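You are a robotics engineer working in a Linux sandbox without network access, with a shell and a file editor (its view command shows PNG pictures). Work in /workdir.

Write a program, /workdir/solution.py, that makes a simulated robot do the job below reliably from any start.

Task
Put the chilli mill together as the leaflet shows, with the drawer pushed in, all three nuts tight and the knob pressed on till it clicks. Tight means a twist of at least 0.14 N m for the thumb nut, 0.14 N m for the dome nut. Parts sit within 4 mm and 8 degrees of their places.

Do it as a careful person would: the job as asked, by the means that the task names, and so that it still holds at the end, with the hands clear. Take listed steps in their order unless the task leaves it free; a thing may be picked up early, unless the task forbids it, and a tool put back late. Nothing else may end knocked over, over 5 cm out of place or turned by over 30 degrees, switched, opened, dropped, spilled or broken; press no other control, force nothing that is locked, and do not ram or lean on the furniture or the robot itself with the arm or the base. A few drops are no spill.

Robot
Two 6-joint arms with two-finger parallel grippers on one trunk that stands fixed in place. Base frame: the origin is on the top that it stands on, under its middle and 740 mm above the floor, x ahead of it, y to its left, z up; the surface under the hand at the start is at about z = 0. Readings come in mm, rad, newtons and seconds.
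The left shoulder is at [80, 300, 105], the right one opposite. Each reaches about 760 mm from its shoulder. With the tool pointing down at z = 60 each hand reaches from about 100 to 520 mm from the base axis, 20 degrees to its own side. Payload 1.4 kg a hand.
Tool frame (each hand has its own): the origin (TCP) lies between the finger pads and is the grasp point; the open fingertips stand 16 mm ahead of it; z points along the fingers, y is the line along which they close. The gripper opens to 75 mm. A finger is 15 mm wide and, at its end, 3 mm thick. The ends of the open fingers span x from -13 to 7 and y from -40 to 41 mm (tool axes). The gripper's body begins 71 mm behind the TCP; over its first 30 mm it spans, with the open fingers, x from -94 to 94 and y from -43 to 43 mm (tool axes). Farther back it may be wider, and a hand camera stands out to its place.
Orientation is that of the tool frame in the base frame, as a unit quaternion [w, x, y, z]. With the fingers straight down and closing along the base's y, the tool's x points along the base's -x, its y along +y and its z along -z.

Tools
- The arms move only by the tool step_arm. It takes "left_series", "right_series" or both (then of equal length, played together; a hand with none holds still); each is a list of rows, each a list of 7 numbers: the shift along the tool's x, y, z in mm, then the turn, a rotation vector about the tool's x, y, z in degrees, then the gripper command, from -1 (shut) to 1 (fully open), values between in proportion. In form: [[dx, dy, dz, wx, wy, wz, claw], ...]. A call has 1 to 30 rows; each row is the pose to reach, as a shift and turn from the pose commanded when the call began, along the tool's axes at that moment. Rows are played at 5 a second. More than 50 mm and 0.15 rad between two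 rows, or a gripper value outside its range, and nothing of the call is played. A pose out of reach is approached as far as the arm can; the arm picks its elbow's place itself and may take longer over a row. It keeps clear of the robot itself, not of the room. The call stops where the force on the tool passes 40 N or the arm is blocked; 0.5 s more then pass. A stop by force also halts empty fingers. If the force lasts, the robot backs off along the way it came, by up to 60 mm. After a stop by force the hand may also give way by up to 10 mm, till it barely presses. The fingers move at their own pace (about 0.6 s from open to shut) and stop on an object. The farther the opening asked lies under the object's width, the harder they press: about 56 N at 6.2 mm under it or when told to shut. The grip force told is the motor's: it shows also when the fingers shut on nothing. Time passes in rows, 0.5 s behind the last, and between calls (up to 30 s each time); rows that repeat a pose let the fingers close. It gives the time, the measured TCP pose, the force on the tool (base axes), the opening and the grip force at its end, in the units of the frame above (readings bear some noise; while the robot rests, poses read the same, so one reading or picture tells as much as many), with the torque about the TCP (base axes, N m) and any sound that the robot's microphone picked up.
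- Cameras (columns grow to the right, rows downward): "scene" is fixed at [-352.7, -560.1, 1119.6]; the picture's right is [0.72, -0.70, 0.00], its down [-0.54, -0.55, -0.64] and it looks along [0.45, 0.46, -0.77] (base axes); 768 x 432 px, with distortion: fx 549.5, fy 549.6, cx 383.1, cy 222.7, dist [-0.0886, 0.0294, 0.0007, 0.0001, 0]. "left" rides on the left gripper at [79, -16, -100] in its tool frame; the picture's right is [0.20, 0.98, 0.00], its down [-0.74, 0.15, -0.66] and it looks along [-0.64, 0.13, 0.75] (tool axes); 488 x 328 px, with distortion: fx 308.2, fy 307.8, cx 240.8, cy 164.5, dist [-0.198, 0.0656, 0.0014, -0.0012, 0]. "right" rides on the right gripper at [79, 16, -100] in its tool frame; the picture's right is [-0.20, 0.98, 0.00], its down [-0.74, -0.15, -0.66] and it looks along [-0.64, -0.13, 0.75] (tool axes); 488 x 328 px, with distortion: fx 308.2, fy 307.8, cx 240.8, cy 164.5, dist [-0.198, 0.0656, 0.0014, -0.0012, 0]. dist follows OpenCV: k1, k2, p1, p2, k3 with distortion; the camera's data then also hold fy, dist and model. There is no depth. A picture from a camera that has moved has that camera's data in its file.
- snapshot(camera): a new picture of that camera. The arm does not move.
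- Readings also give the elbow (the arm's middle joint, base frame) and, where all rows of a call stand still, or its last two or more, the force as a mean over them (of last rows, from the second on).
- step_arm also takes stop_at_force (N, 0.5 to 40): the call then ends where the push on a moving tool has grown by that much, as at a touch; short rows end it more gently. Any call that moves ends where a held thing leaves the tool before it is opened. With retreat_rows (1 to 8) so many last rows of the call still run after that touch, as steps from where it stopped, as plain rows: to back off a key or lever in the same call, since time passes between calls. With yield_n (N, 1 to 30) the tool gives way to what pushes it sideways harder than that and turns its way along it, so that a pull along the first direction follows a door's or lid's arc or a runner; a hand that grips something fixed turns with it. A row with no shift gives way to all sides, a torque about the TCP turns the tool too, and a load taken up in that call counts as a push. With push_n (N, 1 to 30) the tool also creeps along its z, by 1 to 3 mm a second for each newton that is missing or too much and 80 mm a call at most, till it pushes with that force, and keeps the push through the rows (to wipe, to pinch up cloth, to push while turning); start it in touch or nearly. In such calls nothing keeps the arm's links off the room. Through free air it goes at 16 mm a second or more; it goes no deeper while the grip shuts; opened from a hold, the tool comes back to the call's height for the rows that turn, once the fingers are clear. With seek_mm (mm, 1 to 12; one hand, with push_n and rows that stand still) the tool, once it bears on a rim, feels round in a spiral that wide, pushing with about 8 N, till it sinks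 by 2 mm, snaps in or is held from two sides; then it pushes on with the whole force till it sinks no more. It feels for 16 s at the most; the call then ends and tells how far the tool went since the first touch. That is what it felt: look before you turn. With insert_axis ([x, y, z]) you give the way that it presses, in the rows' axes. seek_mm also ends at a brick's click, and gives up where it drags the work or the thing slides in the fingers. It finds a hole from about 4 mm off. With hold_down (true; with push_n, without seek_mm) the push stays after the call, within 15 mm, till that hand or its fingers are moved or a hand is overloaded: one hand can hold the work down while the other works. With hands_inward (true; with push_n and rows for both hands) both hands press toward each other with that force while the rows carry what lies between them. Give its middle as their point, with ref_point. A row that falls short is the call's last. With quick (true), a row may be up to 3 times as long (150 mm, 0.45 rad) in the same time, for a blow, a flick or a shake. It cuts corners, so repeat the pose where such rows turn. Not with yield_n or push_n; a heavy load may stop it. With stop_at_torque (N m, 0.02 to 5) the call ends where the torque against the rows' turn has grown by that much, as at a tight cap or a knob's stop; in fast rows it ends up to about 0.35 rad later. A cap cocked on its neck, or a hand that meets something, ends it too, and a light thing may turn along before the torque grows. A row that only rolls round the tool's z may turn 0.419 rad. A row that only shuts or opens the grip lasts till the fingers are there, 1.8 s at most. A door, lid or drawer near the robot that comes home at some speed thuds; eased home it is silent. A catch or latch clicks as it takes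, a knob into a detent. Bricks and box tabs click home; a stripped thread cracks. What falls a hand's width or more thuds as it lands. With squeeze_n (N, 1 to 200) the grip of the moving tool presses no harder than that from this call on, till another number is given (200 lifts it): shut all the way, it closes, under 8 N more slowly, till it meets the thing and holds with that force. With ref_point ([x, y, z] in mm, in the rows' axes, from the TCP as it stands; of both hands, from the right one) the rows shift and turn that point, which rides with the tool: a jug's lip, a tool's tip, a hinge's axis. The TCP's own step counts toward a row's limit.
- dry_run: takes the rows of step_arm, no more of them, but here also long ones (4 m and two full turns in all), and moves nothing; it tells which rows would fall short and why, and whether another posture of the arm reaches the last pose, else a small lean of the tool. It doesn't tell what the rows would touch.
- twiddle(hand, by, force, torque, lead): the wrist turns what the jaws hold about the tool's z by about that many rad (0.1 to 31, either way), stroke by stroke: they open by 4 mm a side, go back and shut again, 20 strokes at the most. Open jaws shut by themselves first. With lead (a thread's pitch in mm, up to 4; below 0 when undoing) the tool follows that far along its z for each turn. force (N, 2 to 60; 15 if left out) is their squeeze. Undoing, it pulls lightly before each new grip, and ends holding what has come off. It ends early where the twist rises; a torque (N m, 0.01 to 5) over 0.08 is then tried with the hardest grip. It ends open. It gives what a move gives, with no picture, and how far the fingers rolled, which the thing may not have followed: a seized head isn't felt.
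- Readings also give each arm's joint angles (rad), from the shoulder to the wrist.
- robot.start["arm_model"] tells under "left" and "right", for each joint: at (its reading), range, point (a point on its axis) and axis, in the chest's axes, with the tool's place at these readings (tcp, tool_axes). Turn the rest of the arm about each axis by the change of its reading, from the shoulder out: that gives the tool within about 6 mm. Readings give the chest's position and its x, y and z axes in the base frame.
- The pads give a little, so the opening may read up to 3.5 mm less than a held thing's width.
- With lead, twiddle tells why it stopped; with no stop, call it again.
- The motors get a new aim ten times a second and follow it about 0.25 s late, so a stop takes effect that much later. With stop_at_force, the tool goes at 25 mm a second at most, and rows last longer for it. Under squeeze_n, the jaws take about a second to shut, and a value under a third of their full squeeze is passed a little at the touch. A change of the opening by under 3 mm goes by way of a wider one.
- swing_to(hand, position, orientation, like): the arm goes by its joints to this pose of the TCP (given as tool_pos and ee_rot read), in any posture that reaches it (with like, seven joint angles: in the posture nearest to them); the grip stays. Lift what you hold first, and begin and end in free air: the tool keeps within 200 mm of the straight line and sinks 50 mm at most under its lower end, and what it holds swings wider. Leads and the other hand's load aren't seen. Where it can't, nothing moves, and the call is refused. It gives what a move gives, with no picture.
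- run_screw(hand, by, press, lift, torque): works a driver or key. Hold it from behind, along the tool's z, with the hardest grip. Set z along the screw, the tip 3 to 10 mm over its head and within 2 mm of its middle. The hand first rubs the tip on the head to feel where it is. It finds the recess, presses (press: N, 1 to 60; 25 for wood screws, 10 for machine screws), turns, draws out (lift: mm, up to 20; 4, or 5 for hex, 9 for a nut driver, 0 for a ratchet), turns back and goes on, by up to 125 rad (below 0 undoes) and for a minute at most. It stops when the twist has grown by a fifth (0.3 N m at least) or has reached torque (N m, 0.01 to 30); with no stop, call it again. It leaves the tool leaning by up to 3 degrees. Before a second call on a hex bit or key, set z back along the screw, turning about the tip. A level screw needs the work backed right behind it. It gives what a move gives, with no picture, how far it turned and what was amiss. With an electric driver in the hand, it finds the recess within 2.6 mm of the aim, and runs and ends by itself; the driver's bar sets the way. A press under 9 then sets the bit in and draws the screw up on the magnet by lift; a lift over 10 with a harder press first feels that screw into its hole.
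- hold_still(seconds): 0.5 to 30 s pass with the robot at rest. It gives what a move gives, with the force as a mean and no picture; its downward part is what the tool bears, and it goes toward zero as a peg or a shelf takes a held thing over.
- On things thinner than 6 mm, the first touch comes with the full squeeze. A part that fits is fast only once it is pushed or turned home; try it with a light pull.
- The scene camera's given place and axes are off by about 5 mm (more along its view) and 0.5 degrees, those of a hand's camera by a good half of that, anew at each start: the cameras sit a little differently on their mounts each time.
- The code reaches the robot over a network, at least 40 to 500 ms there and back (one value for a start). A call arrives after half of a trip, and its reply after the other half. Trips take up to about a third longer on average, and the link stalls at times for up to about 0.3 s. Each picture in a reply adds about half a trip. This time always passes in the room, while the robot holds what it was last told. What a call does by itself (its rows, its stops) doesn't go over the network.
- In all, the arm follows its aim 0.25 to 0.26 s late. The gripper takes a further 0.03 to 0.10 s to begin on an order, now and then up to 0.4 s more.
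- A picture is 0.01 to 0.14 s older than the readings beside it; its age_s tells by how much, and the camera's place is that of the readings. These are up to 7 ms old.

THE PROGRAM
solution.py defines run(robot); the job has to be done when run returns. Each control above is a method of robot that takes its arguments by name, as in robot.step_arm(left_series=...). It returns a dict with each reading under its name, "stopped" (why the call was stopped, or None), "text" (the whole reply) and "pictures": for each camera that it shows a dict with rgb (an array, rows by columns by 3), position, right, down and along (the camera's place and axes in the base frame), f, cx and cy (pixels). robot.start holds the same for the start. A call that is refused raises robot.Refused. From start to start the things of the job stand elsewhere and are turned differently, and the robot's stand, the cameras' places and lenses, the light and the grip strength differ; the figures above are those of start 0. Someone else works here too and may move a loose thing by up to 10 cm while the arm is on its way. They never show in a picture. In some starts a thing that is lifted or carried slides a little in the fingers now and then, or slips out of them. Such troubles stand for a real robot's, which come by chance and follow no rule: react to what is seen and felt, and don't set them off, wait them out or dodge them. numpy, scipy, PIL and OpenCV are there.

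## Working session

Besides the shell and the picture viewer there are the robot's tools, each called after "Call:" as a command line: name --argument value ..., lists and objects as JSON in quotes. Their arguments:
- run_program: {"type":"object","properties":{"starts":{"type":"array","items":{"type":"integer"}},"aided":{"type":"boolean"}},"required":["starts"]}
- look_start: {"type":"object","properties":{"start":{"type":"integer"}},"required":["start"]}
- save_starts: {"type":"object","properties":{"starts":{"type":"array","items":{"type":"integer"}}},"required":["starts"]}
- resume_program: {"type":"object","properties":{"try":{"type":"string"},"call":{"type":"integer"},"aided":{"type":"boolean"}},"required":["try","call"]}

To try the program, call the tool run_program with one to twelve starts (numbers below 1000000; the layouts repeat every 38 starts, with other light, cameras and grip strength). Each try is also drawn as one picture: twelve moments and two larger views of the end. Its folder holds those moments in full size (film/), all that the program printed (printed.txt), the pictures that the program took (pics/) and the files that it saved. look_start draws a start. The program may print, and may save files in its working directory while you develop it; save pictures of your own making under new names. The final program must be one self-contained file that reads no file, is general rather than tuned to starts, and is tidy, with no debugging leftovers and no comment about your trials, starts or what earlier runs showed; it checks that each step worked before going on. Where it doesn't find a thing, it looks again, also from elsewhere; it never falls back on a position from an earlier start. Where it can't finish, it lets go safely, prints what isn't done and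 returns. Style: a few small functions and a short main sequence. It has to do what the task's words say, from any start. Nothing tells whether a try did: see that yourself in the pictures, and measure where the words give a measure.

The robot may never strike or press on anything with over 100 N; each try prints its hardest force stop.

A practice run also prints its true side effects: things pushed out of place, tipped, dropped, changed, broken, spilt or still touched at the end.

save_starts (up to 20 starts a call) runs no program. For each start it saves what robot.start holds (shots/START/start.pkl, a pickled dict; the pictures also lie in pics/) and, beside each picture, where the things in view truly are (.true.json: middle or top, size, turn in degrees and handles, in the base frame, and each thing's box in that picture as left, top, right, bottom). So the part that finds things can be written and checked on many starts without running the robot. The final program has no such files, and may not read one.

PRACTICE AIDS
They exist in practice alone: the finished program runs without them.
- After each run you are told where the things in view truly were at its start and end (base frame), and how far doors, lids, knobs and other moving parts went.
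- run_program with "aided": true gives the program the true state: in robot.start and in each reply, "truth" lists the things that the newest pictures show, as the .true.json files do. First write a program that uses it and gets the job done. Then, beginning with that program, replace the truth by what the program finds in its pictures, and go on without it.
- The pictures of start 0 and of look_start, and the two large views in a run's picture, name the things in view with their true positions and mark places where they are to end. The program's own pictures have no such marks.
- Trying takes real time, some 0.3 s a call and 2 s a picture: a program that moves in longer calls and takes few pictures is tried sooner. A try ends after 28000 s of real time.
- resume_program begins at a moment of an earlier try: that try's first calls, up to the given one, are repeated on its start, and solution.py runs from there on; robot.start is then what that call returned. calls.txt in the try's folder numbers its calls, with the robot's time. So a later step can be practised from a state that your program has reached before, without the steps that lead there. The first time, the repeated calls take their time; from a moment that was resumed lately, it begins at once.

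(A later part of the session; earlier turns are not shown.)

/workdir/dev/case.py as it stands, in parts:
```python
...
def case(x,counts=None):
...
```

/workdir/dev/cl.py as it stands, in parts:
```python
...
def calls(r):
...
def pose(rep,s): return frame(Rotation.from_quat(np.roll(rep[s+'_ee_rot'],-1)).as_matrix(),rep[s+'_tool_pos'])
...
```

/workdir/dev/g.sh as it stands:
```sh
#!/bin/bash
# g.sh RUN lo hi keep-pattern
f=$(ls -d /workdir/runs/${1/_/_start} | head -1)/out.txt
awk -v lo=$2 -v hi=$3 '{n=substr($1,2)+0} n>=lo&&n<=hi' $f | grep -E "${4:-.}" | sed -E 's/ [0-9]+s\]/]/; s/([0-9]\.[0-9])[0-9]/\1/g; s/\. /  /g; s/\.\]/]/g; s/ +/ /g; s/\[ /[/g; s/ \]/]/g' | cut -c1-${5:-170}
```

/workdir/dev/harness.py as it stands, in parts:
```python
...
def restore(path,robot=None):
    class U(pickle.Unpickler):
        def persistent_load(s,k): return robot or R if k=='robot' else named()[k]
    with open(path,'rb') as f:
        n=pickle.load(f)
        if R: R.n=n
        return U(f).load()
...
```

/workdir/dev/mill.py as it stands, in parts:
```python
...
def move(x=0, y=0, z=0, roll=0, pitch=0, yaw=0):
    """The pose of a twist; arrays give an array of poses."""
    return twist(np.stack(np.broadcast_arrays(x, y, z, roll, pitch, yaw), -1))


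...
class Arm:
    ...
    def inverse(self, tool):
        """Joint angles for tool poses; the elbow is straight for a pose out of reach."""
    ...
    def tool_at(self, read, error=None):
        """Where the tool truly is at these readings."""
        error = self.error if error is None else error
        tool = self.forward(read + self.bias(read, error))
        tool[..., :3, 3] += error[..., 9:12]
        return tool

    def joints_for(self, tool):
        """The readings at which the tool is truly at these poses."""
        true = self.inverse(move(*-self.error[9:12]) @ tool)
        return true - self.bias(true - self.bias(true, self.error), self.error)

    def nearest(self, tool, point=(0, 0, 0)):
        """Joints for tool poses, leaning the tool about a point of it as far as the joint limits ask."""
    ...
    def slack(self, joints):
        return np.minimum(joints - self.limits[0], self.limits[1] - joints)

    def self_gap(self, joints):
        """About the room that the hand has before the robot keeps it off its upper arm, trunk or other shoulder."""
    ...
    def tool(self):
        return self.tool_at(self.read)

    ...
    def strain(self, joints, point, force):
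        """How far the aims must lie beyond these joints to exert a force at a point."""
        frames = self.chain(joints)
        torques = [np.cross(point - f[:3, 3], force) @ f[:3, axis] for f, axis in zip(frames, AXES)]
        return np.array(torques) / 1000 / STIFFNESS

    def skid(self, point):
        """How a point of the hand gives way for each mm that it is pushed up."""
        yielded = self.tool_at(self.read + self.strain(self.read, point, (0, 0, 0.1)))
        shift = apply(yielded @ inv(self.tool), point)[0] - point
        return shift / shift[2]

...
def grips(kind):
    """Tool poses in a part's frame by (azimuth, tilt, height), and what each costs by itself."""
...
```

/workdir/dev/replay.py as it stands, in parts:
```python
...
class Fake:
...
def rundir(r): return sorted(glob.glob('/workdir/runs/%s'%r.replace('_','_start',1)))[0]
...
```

```bash
cd /workdir/dev; for s in 48 50 54 71; do echo == $s; ./g.sh 020_$s 0 9999 'STEP|TROUBLE|STOP' 120 | awk '{printf "%s; ", $0} END{print ""}' | sed 's/STEP //g' | cut -c1-1800; done; cat ../runs/020_start40/printed.txt | tail -30
```

```text
== 48
[0] survey; [41] 0 drawer; [103] 1 spindle; [134] 2 burr ring; [160] TROUBLE the right arm does not get to its place; [171] inspect; [177] TROUBLE the spindle is not on its seat; [177] 1 spindle; [292] TROUBLE the spindle is not found; [292] inspect; [292] 1 spindle; [314] TROUBLE the left arm does not get to its place; [314] inspect; [314] 1 spindle; [367] 2 burr ring; [405] 3 hopper; [441] 4 thumb nut; [533] STOP step_arm stopped in row 13 (left hand): the torque grew by the amount asked; the commanded pose is now the me; [544] STOP step_arm stopped in row 3 (left hand): the torque grew by the amount asked; the commanded pose is now the mea; [548] 5 thumb nut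; [635] STOP step_arm stopped in row 25 (right hand): the torque grew by the amount asked; the commanded pose is now the m; [644] STOP step_arm stopped in row 3 (right hand): the torque grew by the amount asked; the commanded pose is now the me; [648] 6 lid; [688] 7 spacer ring; [720] 8 crank; [800] 9 dome nut; [916] STOP step_arm stopped in row 22 (left hand): the torque grew by the amount asked; the commanded pose is now the me; [923] STOP step_arm stopped in row 3 (left hand): the torque grew by the amount asked; the commanded pose is now the mea; 
== 50
[0] survey; [30] 0 drawer; [115] 1 spindle; [144] 2 burr ring; [216] TROUBLE the burr ring does not go down; [232] inspect; [235] 2 burr ring; [348] TROUBLE the burr ring does not go down; [361] inspect; [367] TROUBLE the spindle is not on its seat; [367] 1 spindle; [456] TROUBLE the spindle is not found; [456] inspect; [456] 1 spindle; [540] TROUBLE the right arm does not get to its place; [551] inspect; [551] 1 spindle; [592] 2 burr ring; [637] 3 hopper; [668] 4 thumb nut; [765] STOP step_arm stopped in row 23 (left hand): the torque grew by the amount asked; the commanded pose is now the me; [776] STOP step_arm stopped in row 4 (left hand): the torque grew by the amount asked; the commanded pose is now the mea; [780] 5 thumb nut; [788] TROUBLE a place is out of reach for the left arm; [788] inspect; [788] 5 thumb nut; [804] TROUBLE the right arm does not get to its place; [806] inspect; [806] 5 thumb nut; [816] TROUBLE a place is out of reach for the left arm; [816] inspect; [816] 5 thumb nut; [818] TROUBLE there is no free way for the left arm; [818] inspect; [818] 5 thumb nut; [820] TROUBLE there is no free way for the left arm; [820] inspect; [820] 5 thumb nut; [824] TROUBLE there is no free way for the left arm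; [824] inspect; [824] 5 thumb nut; [838] TROUBLE the right arm does not get to its place; [840] inspect; [840] 5 thumb nut; [852] TROUBLE a place is out of reach for the left arm; [852] inspect; [852] make_room; [852] make_room; 
== 54
[0] survey; [32] 0 drawer; [106] 1 spindle; [137] 2 burr ring; [227] TROUBLE the burr ring does not go down; [238] inspect; [241] 2 burr ring; [333] TROUBLE the burr ring does not go down; [343] inspect; [346] 2 burr ring; [392] 3 hopper; [408] STOP step_arm stopped in row 9 (right hand): the held thing left the tool; the commanded pose is now the measured ; [408] TROUBLE the right arm was stopped on its way; [411] inspect; [411] 3 hopper; [459] 4 thumb nut; [562] STOP step_arm stopped in row 16 (left hand): the torque grew by the amount asked; the commanded pose is now the me; [569] STOP step_arm stopped in row 4 (left hand): the torque grew by the amount asked; the commanded pose is now the mea; [573] 5 thumb nut; [660] STOP step_arm stopped in row 15 (right hand): the torque grew by the amount asked; the commanded pose is now the m; [668] STOP step_arm stopped in row 3 (right hand): the torque grew by the amount asked; the commanded pose is now the me; [672] 6 lid; [709] 7 spacer ring; [737] 8 crank; [766] 9 dome nut; [896] STOP step_arm stopped in row 19 (left hand): the torque grew by the amount asked; the commanded pose is now the me; [907] STOP step_arm stopped in row 3 (left hand): the torque grew by the amount asked; the commanded pose is now the mea; [915] 10 knob; [948] make_room; [949] make_room; 
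== 71
[0] survey; [32] 0 drawer; [129] 1 spindle; [157] 2 burr ring; [177] TROUBLE there is no free way for the left arm; [193] inspect; [196] 2 burr ring; [217] TROUBLE the left arm does not get to its place; [224] STOP step_arm stopped in row 2 (left hand): the arm was blocked (hand on something outside); the commanded pose is; [228] inspect; [236] TROUBLE the spindle is not on its seat; [236] 1 spindle; [342] TROUBLE the spindle is not found; [342] inspect; [342] 1 spindle; [452] TROUBLE the spindle is not found; [452] inspect; [452] 1 spindle; [518] TROUBLE the right arm does not get to its place; [520] inspect; [520] 1 spindle; [537] TROUBLE the spindle is not in the fingers; [539] inspect; [539] 1 spindle; [645] TROUBLE the spindle is not found; [645] inspect; [645] 1 spindle; [745] TROUBLE the spindle is not found; [745] inspect; [745] 1 spindle; 
0 drawer : the left arm was stopped on its way
8 crank : a place is out of reach for the left arm
the mill is put together
calls 751 sim 1382 real 3628 cpu 128
```

View /workdir/runs/020_start40/film.png

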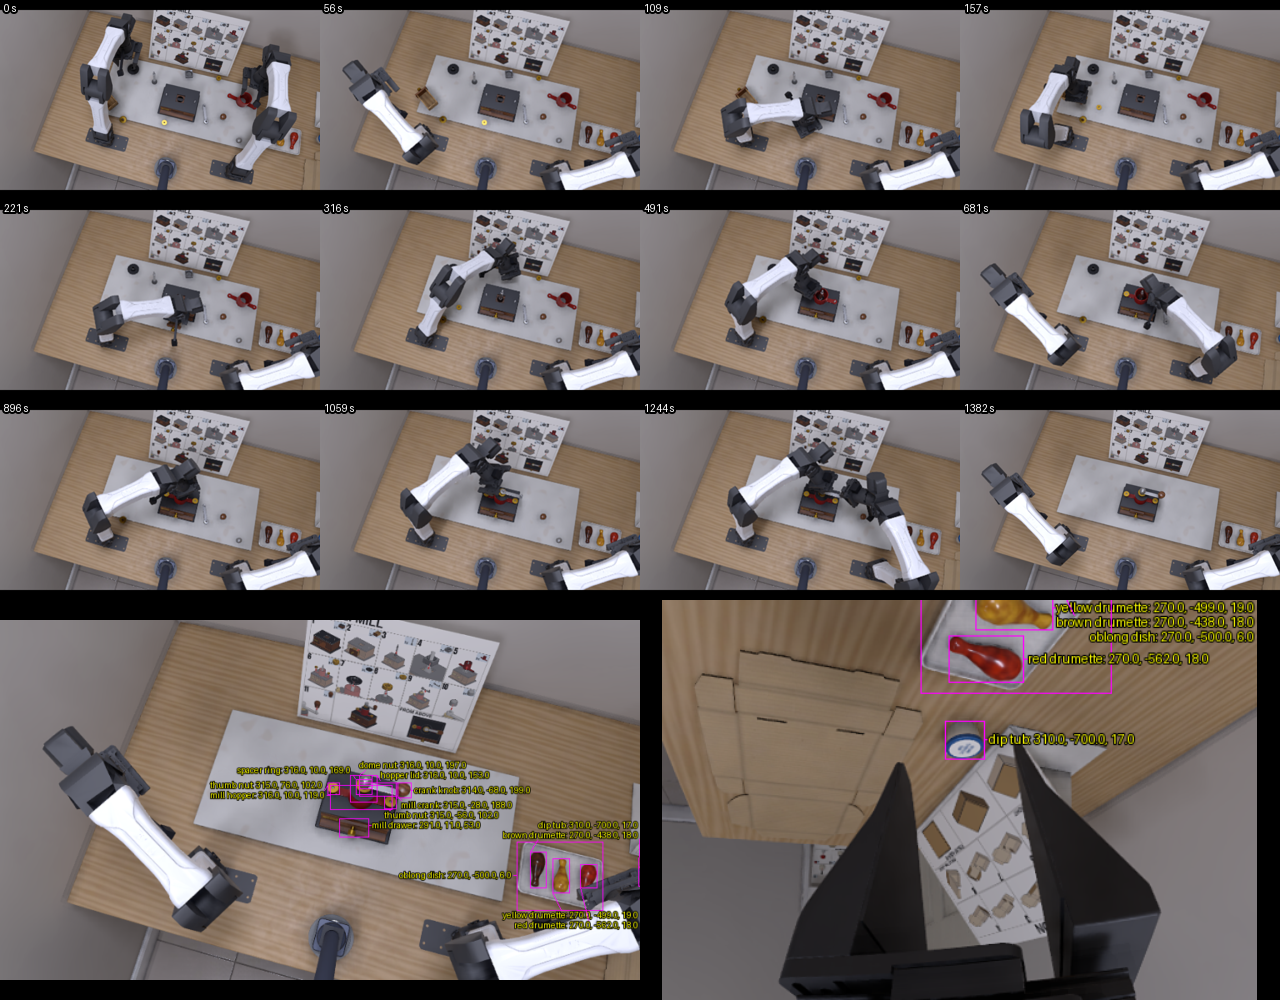

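```bash
cd /workdir/dev; ./g.sh 020_54 137 392 'STEP|TROUBLE|STOP|plan|load|RELEASED|text' 200 | head -90
```

```text
[137] RELEASED spindle spindle[316 -90 137] y-60 t0
[137] STEP 2 burr ring
[137] plan ['burr ring'] -> right 2.1 tilt 45 az 0
[138] text: every row is in reach
[139] text: every row is in reach
[140] text: every row is in reach
[141] text: every row is in reach
[155] load burr ring [39.8 310.5 25.6 -0.2 0.2 28.2] spindle[316 -90 137] y-60 t0 ring[357 220 45] y118 t1 ring[276 66 16] y-171 t0
[157] load burr ring [-1.5 -2.8 217.5 0.6 -0.0 -0.9] spindle[316 -90 137] y-60 t0 ring[311 -90 235] y90 t1 ring[276 66 16] y-171 t0
[161] load burr ring [-0.3 2.4 192.1 -0.2 0.6 0.2] spindle[316 -90 137] y-60 t0 ring[313 -87 211] y91 t1 ring[276 66 16] y-171 t0
[166] load burr ring [0.4 0.1 193.9 -0.3 0.3 -0.0] spindle[316 -90 137] y-60 t0 ring[314 -90 213] y90 t1 ring[276 66 16] y-171 t0
[172] load burr ring [2.8 -2.6 87.2 0.0 0.3 0.3] spindle[316 -90 137] y-60 t0 ring[318 -93 106] y90 t0 ring[276 66 16] y-171 t0
[175] load burr ring [2.4 -1.3 83.9 0.2 -0.1 0.0] spindle[316 -90 137] y-60 t0 ring[316 -91 103] y89 t0 ring[276 66 16] y-171 t0
[179] load burr ring [-0.1 -0.0 83.0 -0.0 0.1 0.1] spindle[316 -90 137] y-60 t0 ring[313 -90 102] y89 t0 ring[276 66 16] y-171 t0
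[182] load burr ring [0.8 4.2 80.3 0.7 -2.3 -0.4] spindle[315 -90 137] y-60 t0 ring[315 -86 99] y89 t2 ring[276 66 16] y-171 t0
[186] load burr ring [0.8 -0.3 82.5 -0.5 -0.4 1.2] spindle[315 -90 137] y-59 t0 ring[313 -90 101] y90 t1 ring[276 66 16] y-171 t0
[189] load burr ring [3.7 2.8 79.9 1.3 -1.2 -0.9] spindle[315 -91 137] y-59 t0 ring[317 -88 99] y88 t2 ring[276 66 16] y-171 t0
[194] load burr ring [0.3 -0.9 82.7 -0.4 -0.3 -0.3] spindle[315 -91 137] y-59 t0 ring[313 -91 101] y89 t1 ring[276 66 16] y-171 t0
[197] load burr ring [2.2 2.8 79.6 1.4 -1.3 -0.7] spindle[315 -91 137] y-60 t0 ring[316 -88 99] y89 t2 ring[276 66 16] y-171 t0
[200] load burr ring [-0.5 -0.7 83.4 0.0 1.2 0.1] spindle[315 -91 137] y-60 t0 ring[313 -91 102] y90 t1 ring[276 66 16] y-171 t0
[203] load burr ring [4.9 2.1 80.2 1.3 -2.6 -0.5] spindle[316 -90 137] y-59 t0 ring[319 -88 99] y89 t2 ring[276 66 16] y-171 t0
[208] load burr ring [0.5 -2.4 83.3 0.0 1.3 0.0] spindle[316 -90 137] y-59 t0 ring[315 -92 102] y89 t1 ring[276 66 16] y-171 t0
[211] load burr ring [0.9 -0.6 84 0.1 0.0 -0.2] spindle[316 -90 137] y-59 t0 ring[315 -91 103] y89 t0 ring[276 66 16] y-171 t0
[214] load burr ring [1.0 4.3 80.5 1.4 -2.7 -0.0] spindle[316 -89 137] y-59 t0 ring[316 -85 99] y89 t2 ring[276 66 16] y-171 t0
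[220] load burr ring [1.0 -2.9 82.5 -0.3 1.2 0.1] spindle[316 -89 137] y-59 t0 ring[315 -92 101] y89 t1 ring[276 66 16] y-171 t0
[224] load burr ring [0.7 -0.4 84.0 0.1 0.2 0.1] spindle[316 -89 137] y-59 t0 ring[315 -90 103] y89 t0 ring[276 66 16] y-171 t0
[227] load burr ring [1.3 4.2 80.5 1.3 -2.6 -0.3] spindle[316 -89 137] y-60 t0 ring[316 -85 99] y89 t2 ring[276 66 16] y-171 t0
[227] TROUBLE the burr ring does not go down
[230] load burr ring [121.9 -2.3 23.0 -0.3 3.7 88.2] spindle[316 -89 137] y-60 t0 ring[438 -93 41] y178 t4 ring[276 66 16] y-171 t0
[234] load burr ring [128.0 1 6.4 -0.1 0.6 89.0] spindle[316 -89 137] y-60 t0 ring[445 -91 25] y179 t1 ring[276 66 16] y-171 t0
[238] STEP inspect
[241] STEP 2 burr ring
[241] plan ['burr ring'] -> right 1.7 tilt 38 az 0
[242] text: every row is in reach
[243] text: every row is in reach
[244] text: every row is in reach
[245] text: every row is in reach
[265] load burr ring [131.8 -3.0 26.9 0.2 -0.2 88.5] spindle[316 -89 137] y-60 t0 ring[447 -91 46] y179 t0 ring[276 66 16] y-171 t0
[267] load burr ring [-1.0 1.9 210.3 0.6 0.4 0.7] spindle[316 -89 137] y-60 t0 ring[313 -87 230] y91 t1 ring[276 66 16] y-171 t0
[270] load burr ring [0.9 -0.4 194.8 0.0 -0.3 -0] spindle[316 -89 137] y-60 t0 ring[314 -90 215] y90 t0 ring[276 66 16] y-171 t0
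[276] load burr ring [1.0 -0.6 85.1 0.2 -0.5 1.1] spindle[316 -89 137] y-60 t0 ring[315 -90 104] y90 t0 ring[276 66 16] y-171 t0
[279] load burr ring [2.7 -0.0 79.7 0.6 -2.2 -1.2] spindle[315 -90 137] y-62 t0 ring[317 -90 99] y89 t2 ring[276 66 16] y-171 t0
[285] load burr ring [3.1 -0.2 84.7 0.1 -0.1 0.5] spindle[315 -90 137] y-62 t0 ring[316 -90 104] y90 t1 ring[276 66 16] y-171 t0
[290] load burr ring [2.3 -2.4 83.6 -0.0 -0.3 -0.6] spindle[315 -90 137] y-62 t0 ring[314 -92 104] y89 t1 ring[276 66 16] y-171 t0
[294] load burr ring [0.7 -0.0 83.5 -0.0 -0.2 -0.7] spindle[315 -90 137] y-62 t0 ring[312 -89 104] y89 t1 ring[276 66 16] y-171 t0
[297] load burr ring [2.6 3.4 79.2 1.1 -1.4 0.6] spindle[315 -89 137] y-68 t0 ring[315 -86 99] y90 t1 ring[276 66 16] y-171 t0
[301] load burr ring [-0.3 -0.1 82.2 -0.2 0.2 -0.0] spindle[315 -89 137] y-68 t0 ring[312 -89 102] y90 t1 ring[276 66 16] y-171 t0
[304] load burr ring [2.2 2.9 79.0 0.9 -1.5 0.0] spindle[315 -90 137] y-75 t0 ring[314 -87 99] y90 t1 ring[276 66 16] y-171 t0
[310] load burr ring [-0.4 -0.3 82.9 -0.2 0.2 -0.1] spindle[315 -90 137] y-75 t0 ring[311 -90 103] y90 t1 ring[276 66 16] y-171 t0
[313] load burr ring [2.2 2.1 78.8 1.2 -1.4 0.1] spindle[315 -91 137] y-81 t0 ring[315 -88 99] y90 t1 ring[276 66 16] y-171 t0
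[318] load burr ring [-0.4 0.2 82.9 -0.1 0.4 -0.4] spindle[315 -91 137] y-81 t0 ring[311 -89 103] y89 t2 ring[276 66 16] y-171 t0
[321] load burr ring [3.2 1.8 78.8 1.7 -1.4 0.0] spindle[315 -90 137] y-84 t0 ring[315 -88 99] y90 t2 ring[276 66 16] y-171 t0
[323] load burr ring [0.3 -1.7 82.5 -0.1 0.2 -0.3] spindle[315 -90 137] y-84 t0 ring[312 -91 102] y89 t1 ring[276 66 16] y-171 t0
[326] load burr ring [-0.4 -1.6 82.5 -0.3 0.3 -0.2] spindle[315 -90 137] y-84 t0 ring[312 -91 102] y89 t1 ring[276 66 16] y-171 t0
[330] load burr ring [0.6 -0.1 84.8 -0 -0.1 -0.7] spindle[315 -90 137] y-84 t0 ring[312 -90 105] y90 t1 ring[276 66 16] y-171 t0
[333] load burr ring [3.8 3.7 79.7 1.5 0.9 0.8] spindle[315 -89 137] y-89 t0 ring[316 -85 99] y90 t3 ring[276 66 16] y-171 t0
[333] TROUBLE the burr ring does not go down
[336] load burr ring [128.4 -2.3 28.3 -1.6 0.2 89.1] spindle[315 -89 137] y-89 t0 ring[443 -94 46] y178 t2 ring[276 66 16] y-171 t0
[339] load burr ring [129.2 -1.8 7.5 -0.8 -0.0 89.6] spindle[315 -89 137] y-89 t0 ring[443 -92 25] y179 t1 ring[276 66 16] y-171 t0
[343] STEP inspect
[346] STEP 2 burr ring
[346] plan ['burr ring'] -> right 1.7 tilt 38 az 0
[347] text: every row is in reach
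[348] text: every row is in reach
[349] text: every row is in reach
[350] text: every row is in reach
[360] load burr ring [128.6 -1.4 28.8 0.2 -0.3 89.2] spindle[315 -89 137] y-89 t0 ring[445 -93 47] y180 t0 ring[276 66 16] y-171 t0
[362] load burr ring [1.2 -1.5 203.8 -0.8 -0.4 0.4] spindle[315 -89 137] y-89 t0 ring[315 -91 223] y91 t1 ring[276 66 16] y-171 t0
[365] load burr ring [-0.7 1.0 194.2 0.1 0.2 0.4] spindle[315 -89 137] y-89 t0 ring[313 -88 214] y90 t0 ring[276 66 16] y-171 t0
[368] load burr ring [1.6 0.1 84.6 0.1 -0.7 1.4] spindle[315 -89 137] y-89 t0 ring[315 -89 104] y90 t0 ring[276 66 16] y-171 t0
[371] load burr ring [2.5 -0.0 84.2 0.5 -0.4 -0.1] spindle[315 -89 137] y-89 t0 ring[314 -89 104] y88 t1 ring[276 66 16] y-171 t0
[377] load burr ring [0.0 -3.4 81.3 -0.2 0.2 -0.9] spindle[315 -89 137] y-89 t0 ring[312 -93 101] y88 t2 ring[276 66 16] y-171 t0
[379] load burr ring [0.9 -1.2 83.5 0.2 0.0 -0.0] spindle[315 -89 137] y-89 t0 ring[313 -90 104] y88 t1 ring[276 66 16] y-171 t0
[382] load burr ring [2.5 3.4 79.1 0.6 -0.6 -0.6] spindle[315 -90 137] y-92 t0 ring[314 -86 99] y89 t1 ring[276 66 16] y-171 t0
[386] load burr ring [-0.2 0.2 81.8 -0.1 0.3 0.4] spindle[315 -90 137] y-92 t0 ring[311 -89 102] y90 t2 ring[276 66 16] y-171 t0
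[389] load burr ring [2.7 -0.2 72.2 0.0 -0.1 -0.1] spindle[315 -91 137] y-94 t0 ring[315 -90 92] y89 t1 ring[276 66 16] y-171 t0
[392] RELEASED burr ring spindle[315 -91 137] y-94 t0 ring[315 -90 91] y89 t0
[392] STEP 3 hopper
[392] plan ['hopper'] -> right 0.2 tilt 30 az 10
```

```bash
cd /workdir; grep -l seek_mm runs/*/calls.txt dev/*.py dev/src_*/* 2>/dev/null | head -20; grep -h seek runs/*/calls.txt | head -5 | cut -c1-300; grep -h -i 'seek\|first touch' runs/*/out.txt | head -20 | cut -c1-260; cd dev; for s in 40 42 43 47 48 50 54 59 62 65 66 71; do echo -n "$s: "; awk '/STEP 2 burr/{f=1} /STEP 3|STEP 1|STEP inspect/{f=0} f' ../runs/020_start$s/out.txt | grep -E 'plan|load' | sed -E 's/.*-> (left|right) [0-9.]+ (tilt.*)/\n  \1 \2:/; s/.*load burr ring \[ *([-0-9.]+) +([-0-9.]+) +([-0-9.]+) .*/(\1 \2 \3)/' | awk '{ if ($0 ~ /^\(/) {gsub(/[()]/,""); if ($3<81.5 && $3>60) printf "(%.0f %.0f %.0f)", $1,$2,$3} else printf "%s", $0} END{print ""}'; done
```

```text
[32 64s]   text: the left tool went since the first touch: [1.0, -1.1, -0.6]
[32 64s] seek tcp [315.01  12.41 165.87] w 11.00 F [0.5 0.5 6.4] T [0.16 0.04 0.01] load [317.25   8.22  81.12] lean 2.0
[67 129s]   text: the left tool went since the first touch: [0.0, -1.3, -0.9]
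[67 129s] seek tcp [322.29  17.59 122.61] w 35.50 F [-3.5  0.7  4.7] T [-0.1   0.1   0.08] load [323.51  10.54 100.27] lean 6.9
[34 74s]   text: the left tool went since the first touch: [2.9, 0.7, 9.1]
[34 74s] seek tcp [227.72  13.23  74.61] w 55.40 F [-9.4  7.5 -0.4] T [-1.53 -0.27  0.02] load [223.02  15.75  45.19] lean 7.6
[34 72s]   text: the left tool went since the first touch: [0.0, 0.0, -0.3]
[34 72s] seek tcp [318.51  76.06 122.99] w 22.00 F [-3.7  1.2 10.3] T [ 0.06 -0.14  0.03] load [317.47  77.55 101.96] lean 0.7
40:   left tilt 38 az -0:(1 -0 72)
42:   left tilt 38 az -1:(1 -0 73)
43:   right tilt 38 az -1:  left tilt 38 az -91:(-1 -0 77)(-0 0 77)(0 0 77)
47:   right tilt 45 az -0:  right tilt 45 az -0:  left tilt 45 az -150:  right tilt 45 az -0:  right tilt 45 az 120:  left tilt 38 az -0:(2 0 74)
48:   right tilt 38 az 90:  left tilt 38 az -0:(1 0 73)
50:   right tilt 38 az -0:(4 2 80)(1 0 81)(5 1 79)(2 -0 81)(3 2 79)(5 2 79)(5 2 79)(1 -0 81)(4 2 79)  left tilt 38 az -90:(2 -2 79)(-2 2 81)(-2 2 81)(2 2 81)(-0 -0 81)(-0 -2 78)(4 -1 80)(-1 -2 79)(-2 -1 81)(-0 -2 79)  left tilt 38 az -90:(3 0 80)(-1 -1 77)
54:   right tilt 45 az 0:(1 4 80)(4 3 80)(2 3 80)(5 2 80)(1 4 81)(1 4 81)  right tilt 38 az 0:(3 -0 80)(3 3 79)(2 3 79)(2 2 79)(3 2 79)(4 4 80)  right tilt 38 az 0:(0 -3 81)(3 3 79)(3 -0 72)
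59:   right tilt 45 az 90:(-0 -0 73)
62:   left tilt 38 az -0:(-0 -1 73)
65:   left tilt 38 az 0:(1 0 72)
66:   left tilt 0 az -120:  left tilt 38 az 0:(1 0 73)
71:   left tilt 38 az -90:  left tilt 38 az -90:
```

```bash
cd /workdir/dev; cat > /tmp/t.py <<'E'
import sys; sys.path.insert(0,'/workdir/dev')
from cl import *
for r,ck in (('020_54','ck_2'),):
    L=calls(rundir(r)); b=H.restore(rundir(r)+'/'+ck+'.pkl',Fake(L[0][2]))
    for n in (179,180,181,186,187,188):
        rep=L[n][2]; a=b.arms[1]
        if 'right_ee_rot' not in rep: continue
        a.read=a.inverse(pose(rep,'right')); p=(a.tool@move(z=PAD))[:3,3]-(0,0,14)
        print(n,a.read,p,a.skid(p),a.strain(a.read,p,(0,0,1))*1000)
E
python /tmp/t.py; python cl.py 020_54:176:190 020_50:170:190
```

```text
180 [ 0.98 -1.77  1.92  0.81  0.67  0.84] [323.26 -70.05  92.41] [0.71 0.55 1.  ] [  0.    -3.97  -4.63 -12.08   7.41   0.76]
181 [ 0.98 -1.77  1.92  0.81  0.67  0.84] [323.46 -70.08  92.44] [0.71 0.55 1.  ] [  0.    -3.97  -4.62 -12.03   7.45   0.76]
187 [ 0.96 -1.77  1.91  0.82  0.64  0.85] [325.45 -72.06  92.04] [0.73 0.56 1.  ] [  0.    -3.99  -4.64 -12.15   7.     0.83]
188 [ 0.96 -1.77  1.91  0.82  0.64  0.85] [325.45 -72.06  92.04] [0.73 0.56 1.  ] [  0.    -3.99  -4.64 -12.15   7.     0.83]
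020_54
176 r 2 at [301.1 -80.  128.8] off [-3.2 -3.4 -5.5] [ -8 -20  33 -19 -25 -14] F [ 0.6 -2.  -1.9] w 35.3 slack 0.89 
177 r 2 at [303.4 -79.6 128. ] off [ -7.6 -13.7 -10.6] [ -1 -14  33  36  10   7] F [-1.4 -2.4 -1.7] w 35.3 slack 0.89 
178 r 2 at [302.4 -78.3 129.9] off [ -5.   -5.5 -20. ] [ -8  23  30   7 -26 -13] F [ 1.3 -0.6 -3.3] w 35.3 slack 0.89 
180 r 30 at [303.3 -75.8 125.3] off [-2.2 -1.  13.4] [ 11 -30 -20  34  15   6] F [-2.9 -1.1  4.6] w 35.3 slack 0.87 
181 r 2 at [303.5 -75.8 125.3] off [-2.  -1.  13.4] [ 11 -27 -22  36  17   9] F [-2.7 -0.4  5.1] w 35.3 slack 0.87 
183 r 2 at [303.  -77.5 128.3] off [-2.4 -0.9 -4.4] [ 10 -10  30 -22  16  17] F [-1.2 -0.6 -2.7] w 35.3 slack 0.90 
184 r 2 at [301.8 -80.7 126.6] off [-1.2  2.4 -9.8] [ 10  25  11 -10   9  18] F [-0.6  0.7 -1.9] w 35.3 slack 0.90 
185 r 2 at [304.4 -80.4 129.5] off [-11.7  -3.9 -22.4] [  9  25  25  38 -26  17] F [-0.3  0.3 -1.7] w 35.3 slack 0.90 
187 r 30 at [306.  -77.9 125.1] off [-2.4  0.2 12.3] [  8 -33 -11  21   5   7] F [-5.2 -0.9  6. ] w 35.3 slack 0.90 
188 r 2 at [306.  -77.9 125.1] off [-2.4  0.2 12.3] [  8 -33 -11  21   5   7] F [-5.7 -0.7  7.1] w 35.3 slack 0.90 
190 r 2 at [304.3 -80.2 129.6] off [-1.8 -1.7 -9. ] [  5   2  32 -22   8   9] F [-0.7 -0.1 -2.6] w 35.3 slack 0.91 
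020_50
170 r 2 at [304.8 -82.7 125.9] off [-2.7 -0.9 -7.4] [ -7  28 -14  29 -25 -10] F [ 2.1  2.6 -0.1] w 35.1 slack 0.79 
172 r 2 at [303.1 -80.8 125.8] off [-2.5 -0.2 -7.2] [ -6  30 -16  29 -24  -6] F [0.8 1.8 0. ] w 35.1 slack 0.79 
174 r 30 at [304.7 -80.3 120.9] off [-0.  -0.1 16.5] [  6 -32 -26  30  13   3] F [-3.2 -1.7  7.3] w 35.1 slack 0.84 
175 r 2 at [304.8 -80.2 120.9] off [ 0.1  0.  16.5] [  6 -31 -27  30  13   3] F [-3.5 -1.5  7.7] w 35.1 slack 0.84 
177 r 2 at [301.9 -81.5 123.9] off [-2.2 -3.1 -3.3] [ 10 -14  29 -16  21  -2] F [-1.5 -1.4 -2.4] w 35.1 slack 0.77 
178 r 2 at [301.7 -82.2 124.6] off [ -6.   -6.6 -16.5] [ 9 22 26 16 18  4] F [-0.6  0.9 -2.2] w 35.1 slack 0.76 
179 r 2 at [301.9 -82.6 124.1] off [-6.2  2.3 -2.3] [  7  12 -15  31 -25  -4] F [1.1 1.5 0.3] w 35.1 slack 0.76 
180 r 2 at [302.6 -81.8 124.4] off [-8.6 -3.5 -8.7] [  0   6   9  31 -26  -1] F [-0.4 -1.5 -0.8] w 35.1 slack 0.77 
182 r 30 at [305.7 -80.7 120.6] off [ 0.4  0.5 15.4] [  6 -29 -24  24  12   2] F [-2.9 -1.5  7.3] w 35.1 slack 0.82 
183 r 2 at [305.7 -80.7 120.6] off [ 0.4  0.5 15.4] [  6 -29 -24  24  12   2] F [-2.9  0.1  7.9] w 35.1 slack 0.82 
185 r 2 at [301.7 -83.3 124. ] off [-1.9 -4.5 -3.2] [  8 -14  27 -12  23  -6] F [-0.4 -1.5 -2.2] w 35.1 slack 0.75 
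186 r 2 at [301.9 -80.3 125.5] off [ -6.3  -9.2 -14.7] [ 3 15 24 25 13 -5] F [-0.3  0.  -1.2] w 35.1 slack 0.76 
187 r 2 at [300.9 -81.7 124.3] off [-1.8  3.8  3.2] [ -1 -12   0  -7 -27  -9] F [-1.  -1.8 -1.6] w 35.1 slack 0.75 
188 r 2 at [302.5 -83.7 125.4] off [-5.4  2.2 -5.9] [  4  24 -15  30 -26   3] F [0.7 1.9 0. ] w 35.1 slack 0.75 
189 r 2 at [302.1 -80.8 124. ] off [-4.2 -6.3 -1.4] [-4 -9  5 27 -1  4] F [-0.9 -1.8 -0.8] w 35.1 slack 0.76 
```

```bash
cd /workdir/dev; ./g.sh 020_48 134 177 'STEP|TROUBLE|STOP|plan|load|RELEASED|settle|let go|sight' 170 | head -40; python cl.py 020_48:150:166; echo; ./g.sh 020_71 157 236 'STEP|TROUBLE|STOP|plan|load|RELEASED|settle|let go' 170 | head -50
```

```text
[134] sight left s77 l542 [-1.1 0.0 -0.7 -0.1 -0.2 0.0]
[134] RELEASED spindle spindle[315 110 137] y-152 t0
[134] STEP 2 burr ring
[134] plan ['burr ring'] -> right 2.5 tilt 38 az 90
[143] sight right s58 l2035 [-6.2 0.1 -1.7 -0.1 -0.4 0.4]
[146] settle 3 miss [-0.5 0.4 0.3] slack 0.9
[147] sight right s61 l1604 [0.1 1.4 0.3 0.0 0.0 0.0]
[149] settle 2 miss [0.6 -0.0 -0.2] slack 0.9
[150] sight right s61 l1679 [0.4 1.3 -0.6 -0.0 -0.0 -0.0]
[153] sight right s63 l1946 [-1.8 -1.5 -0.9 0.0 -0.1 0.2]
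[153] load burr ring [-138.4 98.8 25.5 -1.2 0.7 52.9] spindle[315 110 137] y-152 t0 ring[176 209 44] y143 t1 ring[344 283 16] y29 t0
[155] sight right s40 l1246 [-0.5 -1.3 -0.4 0.3 -0 0.0]
[155] load burr ring [-5.1 5.7 98.6 -0.2 17.1 90.5] spindle[344 159 97] y152 t88 ring[311 118 116] y180 t14 ring[344 283 16] y29 t0
[160] TROUBLE the right arm does not get to its place
[163] sight right s59 l1103 [-1.9 -0.8 0.0 0.4 -0 0.1]
[163] load burr ring [1.7 -182.4 16.8 -0.6 0.9 1.2] spindle[342 160 96] y151 t90 ring[319 -72 35] y90 t1 ring[344 283 16] y29 t0
[166] settle 3 miss [-0.1 -0.6 -0.1] slack 0.9
[167] sight right s53 l1129 [-0.7 0.4 -0.3 0.0 0 0.1]
[167] load burr ring [9.3 -180.7 5.6 -0.3 0.1 -0.2] spindle[342 160 96] y151 t90 ring[327 -70 24] y89 t1 ring[344 283 16] y29 t0
[170] let go [293.0 -64.7 67.8]
[171] sight right s61 l1255 [0.7 1.1 -0.3 -0.0 -0.0 -0.0]
[171] STEP inspect
[175] sight left s57 l491 [0.0 2.0 1.1 -0.0 -0.0 -0.5]
[177] sight left s64 l577 [-0.5 -0.4 1.8 -0.0 0.0 -0.1]
[177] TROUBLE the spindle is not on its seat
[177] STEP 1 spindle
020_48
151 r 2 at [178.3 208.9  37.2] off [ 0.9 -1.5 -3.2] [-3  2  8 -5 -2 -2] F [ 0.7 -0.6 -0.8] w 35.3 slack 0.93 
152 r 5 at [178.7 203.8  63.1] off [  0.1  -5.9 -27.9] [ -3  36  32 -15  -2  -1] F [ 0.3 -1.5 -2.5] w 35.3 slack 0.86 
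154 r 17 at [317.7 111.5 131.9] off [ 2.7 10.7  0.8] [  3   0   4 -46 -17  -1] F [-0.7  0.3  1.9] w 35.3 slack 0.05 
156 r 10 at [316.5  98.  219.8] off [ -2.5   0.2 -16.4] [  0  39 -12  32 -15  -5] F [2.9 3.2 1. ] w 35.3 slack 0.22 
157 r 2 at [317.1 102.5 227.1] off [  5.4  -4.3 -25. ] [ -7  42   8  28  17 -15] F [2.9 2.7 1.3] w 35.3 slack 0.21 
158 r 2 at [317.8 101.8 225.9] off [  1.6   4.4 -15.3] [  0  46 -21  13  -4  15] F [ 1.5  1.6 -0.2] w 35.3 slack 0.22 
159 r 2 at [315.1  99.9 223.7] off [  6.8   3.3 -16.1] [-5 39 -3 -7 10 16] F [3.4 4.2 1.4] w 35.3 slack 0.24 
160 r 2 at [315.8  96.9 218.1] off [-0.7 -3.1  0.8] [  3 -17  23  -7  19  12] F [-3.6 -3.  -4.7] w 35.3 slack 0.22 
161 r 7 at [316.9  99.6 138.7] off [  1.    2.8 -22.3] [ 3 49  1 -4  1 -2] F [ 1.4  2.2 -0.3] w 35.3 slack 0.05 
162 r 26 at [320.2 -75.2  49.1] off [-5.8 -1.2  2.3] [  7 -16   3  23  -8   5] F [-1.2  0.5  0.3] w 35.3 slack 0.94 
164 r 3 at [324.8 -75.9  34.2] off [-5.3  3.3  5.3] [  8 -19  -6  20 -26 -20] F [-0.5  0.4  0.6] w 35.3 slack 0.92 
165 r 2 at [325.7 -75.1  35.4] off [-12.8  -9.4 -19.2] [  0  23  29  22 -24 -16] F [ 0.4  0.4 -2.7] w 35.3 slack 0.92 
166 r 2 at [328.4 -73.2  38.6] off [-11.1  -8.2 -15.3] [ 4 15 26 22 -7 11] F [-1.3 -0.3 -2.3] w 35.3 slack 0.93 

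[157] RELEASED spindle spindle[315 -90 137] y-150 t0
[157] STEP 2 burr ring
[157] plan ['burr ring'] -> left 2.7 tilt 38 az -90
[170] settle 5 miss [2.2 0.6 0.7] slack 0.9
[173] settle 2 miss [-0.0 -0.6 0.9] slack 0.9
[177] load burr ring [151.7 101.4 26.2 0.7 0.5 23.5] spindle[315 -90 137] y-150 t0 ring[468 9 45] y-66 t1 ring[194 195 16] y-126 t0
[177] TROUBLE there is no free way for the left arm
[180] load burr ring [107.8 159.7 23.7 0.7 0.7 59.8] spindle[315 -90 137] y-150 t0 ring[425 68 43] y-30 t1 ring[194 195 16] y-126 t0
[185] settle 5 miss [-2.3 2.0 -0.5] slack 1.1
[186] load burr ring [107.3 161.7 5.5 0.3 0.3 60.1] spindle[315 -90 137] y-150 t0 ring[424 70 25] y-30 t0 ring[194 195 16] y-126 t0
[188] settle 2 miss [0.6 0.6 -0.4] slack 1.1
[189] load burr ring [109.6 160.5 5.7 -0.2 -0.0 59.6] spindle[315 -90 137] y-150 t0 ring[426 68 25] y-30 t1 ring[194 195 16] y-126 t0
[192] let go [383.4 90.3 56.0]
[193] STEP inspect
[196] STEP 2 burr ring
[196] plan ['burr ring'] -> left 2.2 tilt 38 az -90
[206] settle 3 miss [0.0 0.5 0.1] slack 1.1
[210] load burr ring [107.5 163.0 26.3 1.2 0.6 59.4] spindle[315 -90 137] y-150 t0 ring[425 70 45] y-30 t1 ring[194 195 16] y-126 t0
[212] load burr ring [1.9 3.5 204.7 1.2 0.9 0.9] spindle[315 -90 137] y-150 t0 ring[317 -88 223] y-88 t2 ring[194 195 16] y-126 t0
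[217] TROUBLE the left arm does not get to its place
[220] load burr ring [42.1 10.9 101.8 -13.8 15.6 -5.8] spindle[352 -78 130] y-143 t40 ring[353 -81 123] y-94 t22 ring[194 195 16] y-126 t0
[224] STOP step_arm stopped in row 2 (left hand): the arm was blocked (hand on something outside); the commanded pose is now the measured one
[228] let go [391.5 -53.9 126.7]
[228] STEP inspect
[236] TROUBLE the spindle is not on its seat
[236] STEP 1 spindle
```

```bash
cd /workdir/dev; python cl.py 020_71:208:220; cat > /tmp/t.py <<'E'
import sys; sys.path.insert(0,'/workdir/dev')
from cl import *
np.set_printoptions(precision=2)
for r,ns,k in (('020_48',(152,154,156,160),1),('020_71',(176,211,213,217,218,219),0)):
    L=calls(rundir(r)); b=H.restore(rundir(r)+'/ck_2.pkl',Fake(L[0][2])); a=b.arms[k]; print(a.limits,a.error)
    for n in ns:
        rep=L[n][2]
        if a.side+'_ee_rot' not in rep: continue
        q=a.inverse(pose(rep,a.side)); print(n,q,a.slack(q),a.self_gap(q),rep[a.side+'_joint angles'] if a.side+'_joint angles' in rep else '')
    if k==1:
        for z in (72,120,160,180,195,210,220,230):
          T=b.case.pose@move(z=z,yaw=90)@grips(RING)[0][0,np.argmin(abs(TILTS-37.5)),0]
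          for yaw in (0,90,180,270):
            T=b.case.pose@move(z=z,yaw=yaw)@grips(RING)[0][0,np.argmin(abs(TILTS-37.5)),0]
            if abs(np.degrees(np.arctan2(*(-T[1::-1,0])))-90)<10: print(z,a.joints_for(T),a.nearest(T),(a.tool_at(a.nearest(T))-T)[:3,3])
E
python /tmp/t.py
```

```text
020_71
208 l 2 at [426.   78.9  25.4] off [-2.6  0.7 -3.6] [-1  3  6  1  2 -2] F [ 0.7  0.5 -0.4] w 35.0 slack 1.10 
209 l 5 at [422.4  81.1  52.2] off [ -5.6   2.8 -21. ] [  1  34  23 -10   6   3] F [ 0.  -0.5 -1.9] w 35.0 slack 1.13 
211 l 15 at [320.3 -69.4 234.1] off [ 1.5  2.2 -0.1] [  6 -23  41 -25  -1  -1] F [-2.7  3.  -3.6] w 35.0 slack 0.09 
213 l 2 at [318.8 -69.9 219.3] off [  2.9   5.5 -17.6] [  7  48 -25  51 -19 -13] F [ 3.  -3.1  1.9] w 35.0 slack 0.19 
214 l 2 at [319.4 -70.6 221.6] off [  4.9   5.4 -17.3] [ 10  44 -20  42 -20  -8] F [ 4.2 -2.8  2.2] w 35.0 slack 0.21 
215 l 2 at [319.4 -72.8 226.8] off [  3.2   7.1 -25.3] [  9  33  25  27 -20 -13] F [ 2.3 -1.2 -1.4] w 35.0 slack 0.23 
216 l 2 at [319.7 -72.3 225.4] off [4.4 2.7 4.5] [  6 -22  20 -23 -18  -8] F [-1.9  1.5 -2.4] w 35.0 slack 0.22 
217 l 2 at [317.4 -69.5 219.4] off [ 5.9  1.2 11.4] [  1 -17 -17  -8 -27  15] F [ 0.1 -0.7 -0.7] w 35.0 slack 0.20 
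218 l 6 at [332.2 -86.1 158.9] off [-0.6  0.2 -3.8] [ -1  -7  29 -15  -2  -2] F [-2.3  2.7 -3. ] w 35.0 slack 0.04 
219 l 8 at [368.7 -60.2 132.8] off [-83.  -41.6  59.9] [ -63  -62  -31  148  334 -135] F [-7.4 -3.9 14.5] w 35.1 slack 0.50 
(array([-2.8 , -3.11,  0.25, -1.3 , -1.54, -2.06]), array([2.8 , 0.49, 2.81, 1.78, 1.54, 2.06])) [ -0.02  -0.01  -0.    -0.02  -0.02  -0.03   0.01  -0.     0.01 -17.11   5.13   0.4   -0.    -0.     0.     0.     0.     0.  ]
152 [ 1.41 -0.96  1.11  0.84  0.31  0.41] [1.4  1.45 0.86 0.94 1.22 1.65] 24.01960162459406 [1.405, 0.607, 0.0, 1.356, 0.599, 1.881, 0.407]
154 [ 0.92 -0.69  0.3   1.69 -0.38 -0.52] [1.88 1.18 0.05 0.09 1.15 1.54] 116.29246853670631 [0.925, 0.873, 0.0, 0.553, 1.44, 1.187, -0.518]
156 [ 0.92 -0.98  0.48  1.56 -0.34 -0.52] [1.88 1.47 0.23 0.22 1.19 1.54] 129.83646411046197 [0.922, 0.588, 0.0, 0.724, 1.312, 1.225, -0.517]
160 [ 0.92 -0.98  0.49  1.56 -0.35 -0.52] [1.88 1.47 0.24 0.22 1.19 1.54] 129.5330152168936 [0.922, 0.592, 0.0, 0.721, 1.321, 1.223, -0.517]
72 [ 0.92 -1.11  1.18  0.98 -0.37 -0.52] [ 0.92 -1.11  1.18  0.98 -0.37 -0.52] [0. 0. 0.]
120 [ 0.92 -1.11  0.98  1.18 -0.37 -0.52] [ 0.92 -1.11  0.98  1.18 -0.37 -0.52] [ 0.  0. -0.]
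160 [ 0.92 -1.07  0.75  1.36 -0.37 -0.52] [ 0.92 -1.07  0.75  1.36 -0.37 -0.52] [ 0.  0. -0.]
180 [ 0.92 -1.02  0.6   1.47 -0.37 -0.52] [ 0.92 -1.02  0.6   1.47 -0.37 -0.52] [ 0.  0. -0.]
195 [ 0.92 -0.97  0.45  1.57 -0.37 -0.52] [ 0.92 -0.97  0.45  1.57 -0.37 -0.52] [ 0.  0. -0.]
210 [ 0.92 -0.87  0.2   1.72 -0.37 -0.52] [ 0.92 -0.72  0.3   1.73 -0.37 -0.52] [  0.98   1.24 -97.87]
220 [ 0.92 -0.79  0.    1.83 -0.37 -0.52] [ 0.92 -0.74  0.3   1.73 -0.37 -0.52] [   0.53    0.67 -100.05]
230 [ 0.92 -0.8   0.    1.85 -0.37 -0.52] [ 0.92 -0.75  0.3   1.73 -0.37 -0.52] [   0.01    0.01 -102.38]
(array([-2.8 , -3.11,  0.25, -1.3 , -1.54, -2.06]), array([2.8 , 0.49, 2.81, 1.78, 1.54, 2.06])) [ -0.     0.01  -0.02  -0.05  -0.04   0.01  -0.01   0.     0.   -28.3   -1.88  -2.25  -0.    -0.    -0.    -0.     0.    -0.  ]
176 [-0.51 -0.98  1.13  0.95  0.41  0.53] [2.29 1.46 0.88 0.83 1.13 1.52] 167.54162691906737 [0.508, 0.595, 0.0, 1.368, 0.707, 1.161, -0.536]
211 [-0.85 -0.98  0.41  1.69  0.44  0.58] [1.95 1.47 0.16 0.09 1.1  1.48] 116.36657139043928 [0.848, 0.593, 0.0, 0.644, 1.45, 1.133, -0.578]
213 [-0.85 -1.04  0.58  1.58  0.44  0.59] [1.95 1.53 0.33 0.19 1.1  1.47] 127.60303594049356 [0.852, 0.527, 0.0, 0.819, 1.34, 1.129, -0.585]
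217 [-0.85 -1.05  0.59  1.57  0.44  0.59] [1.95 1.54 0.34 0.2  1.1  1.47] 128.33451422486354 [0.853, 0.517, 0.0, 0.836, 1.33, 1.131, -0.59]
218 [-0.85 -0.76  0.31  1.73  0.43  0.59] [1.95 1.25 0.06 0.04 1.1  1.47] 111.68174905043256 [0.855, 0.812, 0.0, 0.557, 1.491, 1.136, -0.588]
219 [-0.62 -0.95  0.91  1.28  0.93  0.76] [2.18 1.44 0.66 0.5  0.61 1.3 ] 148.76698727102195 [0.618, 0.618, 0.0, 1.154, 1.033, 0.646, -0.757]
```

```bash
cd /workdir/dev; ./g.sh 020_42 0 9999 'STEP' 60 | tr '\n' ' '; echo; awk '/STEP 7/{f=1} f' ../runs/020_start42/out.txt | grep -E 'STEP|TROUBLE|plan|text|STOP|settle|approach' | cut -c1-330 | head -42
```

```text
[0] STEP survey [27] STEP 0 drawer [85] STEP 1 spindle [122] STEP 2 burr ring [173] STEP 3 hopper [211] STEP 4 thumb nut [311] STEP 5 thumb nut [446] STEP 6 lid [485] STEP 7 spacer ring [498] STEP inspect [498] STEP 7 spacer ring [506] STEP inspect [506] STEP 7 spacer ring [514] STEP inspect [514] STEP 7 spacer ring [520] STEP inspect [520] STEP 7 spacer ring [536] STEP inspect [536] STEP 7 spacer ring [536] STEP inspect [536] STEP 7 spacer ring [536] STEP inspect [536] STEP 7 spacer ring [536] STEP inspect [536] STEP make_room [536] STEP make_room 
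[485 838s] STEP 7 spacer ring
[485 838s] plan ['spacer ring'] -> right 0.9 tilt 38 az 29
[487 843s]   text: right hand would fall short: row 7, 8 (row 7: the arm would meet the robot's body; short by 7.0 mm and 0.0 rad; no clear posture reaches the last pose from here; it does with the tool turned by [-0.105, 0.175, 0.157] rad about the base axes)
[487 843s] plan ['spacer ring'] -> right 1.4 tilt 38 az 29
[488 843s]   text: right hand would fall short: row 7, 8 (row 7: the arm would meet the robot's body; short by 5.0 mm and 0.0 rad; no clear posture reaches the last pose from here; it does with the tool turned by [-0.07, 0.192, 0.157] rad about the base axes)
[488 843s] plan ['spacer ring'] -> right 2.1 tilt 38 az 29
[489 843s]   text: right hand would fall short: row 7, 8 (row 7: the arm would meet the robot's body; short by 8.0 mm and 0.0 rad; no clear posture reaches the last pose from here; it does with the tool turned by [-0.035, 0.209, 0.157] rad about the base axes)
[489 843s] plan ['spacer ring'] -> right 2.8 tilt 30 az 59
[490 843s]   text: right hand would fall short: row 4, 7, 8 (row 4: joint 4 at its end (1 is at the shoulder); short by 169.0 mm and 3.264 rad; no clear posture reaches the last pose from here; it does with the tool turned by [0.035, 0.244, 0.105] rad about the base axes)
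[490 843s] plan ['spacer ring'] -> left 12.4 tilt 38 az 89
[491 843s]   text: every row is in reach
[492 843s]   text: every row is in reach
[493 843s]   text: every row is in reach
[494 843s]   text: every row is in reach
[497 854s] approach ['spacer ring'] -> True
[498 856s]   text: left hand out of reach, approached as far as the arm can: row 4 (row 4: the arm would meet the robot's body; short by 6.0 mm and 0.017 rad)
[498 856s] TROUBLE a place is out of reach for the left arm
[498 856s] STEP inspect
[498 856s] STEP 7 spacer ring
[498 856s] plan ['spacer ring'] -> left 22.8 tilt 38 az 89
[499 856s]   text: left hand would fall short: row 1, 2, 3, 4, 5, 6, 7, 8 (row 1: the arm would meet the robot's body; short by 47.0 mm and 0.14 rad; no clear posture reaches the last pose from here; it does with the tool turned by [-0.017, 0.209, 0.14] rad about the base axes)
[499 856s] plan ['spacer ring'] -> left 24.2 tilt 30 az 89
[500 856s]   text: left hand would fall short: row 1, 2, 3, 4, 5, 8 (row 1: the arm would meet the robot's body; short by 42.0 mm and 0.175 rad; no clear posture reaches the last pose from here; it does with the tool turned by [0.052, 0.244, 0.07] rad about the base axes)
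[500 856s] plan ['spacer ring'] -> left 24.3 tilt 30 az 89
[501 856s]   text: left hand would fall short: row 1, 2, 3, 4, 5, 6, 8 (row 1: the arm would meet the robot's body; short by 45.0 mm and 0.157 rad; no clear posture reaches the last pose from here; it does with the tool turned by [-0.105, 0.209, 0.122] rad about the base axes)
[501 856s] plan ['spacer ring'] -> left 25.3 tilt 22 az 89
[502 856s]   text: left hand would fall short: row 1, 2, 3, 4, 5 (row 1: the arm would meet the robot's body; short by 36.0 mm and 0.209 rad; another posture of the arm reaches the last pose)
[503 856s]   text: every row is in reach
[504 856s]   text: every row is in reach
[505 856s]   text: every row is in reach
[506 865s]   text: left hand out of reach, approached as far as the arm can: row 1 (row 1: the arm would meet the robot's body; short by 3.0 mm and 0.017 rad)
[506 865s] TROUBLE a place is out of reach for the left arm
[506 865s] STEP inspect
[506 865s] STEP 7 spacer ring
[506 865s] plan ['spacer ring'] -> left 25.3 tilt 22 az 89
[507 865s]   text: left hand would fall short: row 8 (row 8: the arm would meet the robot's body; short by 31.0 mm and 0.07 rad; no clear posture reaches the last pose from here; it does with the tool turned by [0.157, 0.209, -0.017] rad about the base axes)
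[507 865s] plan ['spacer ring'] -> left 25.6 tilt 30 az 89
[508 865s]   text: left hand would fall short: row 1, 2, 3, 4, 5, 6, 8 (row 1: the arm would meet the robot's body; short by 30.0 mm and 0.122 rad; no clear posture reaches the last pose from here; it does with the tool turned by [-0.052, 0.227, 0.122] rad about the base axes)
[508 865s] plan ['spacer ring'] -> left 26.4 tilt 22 az 89
[509 865s]   text: every row is in reach
[510 865s]   text: every row is in reach
[511 865s]   text: every row is in reach
```

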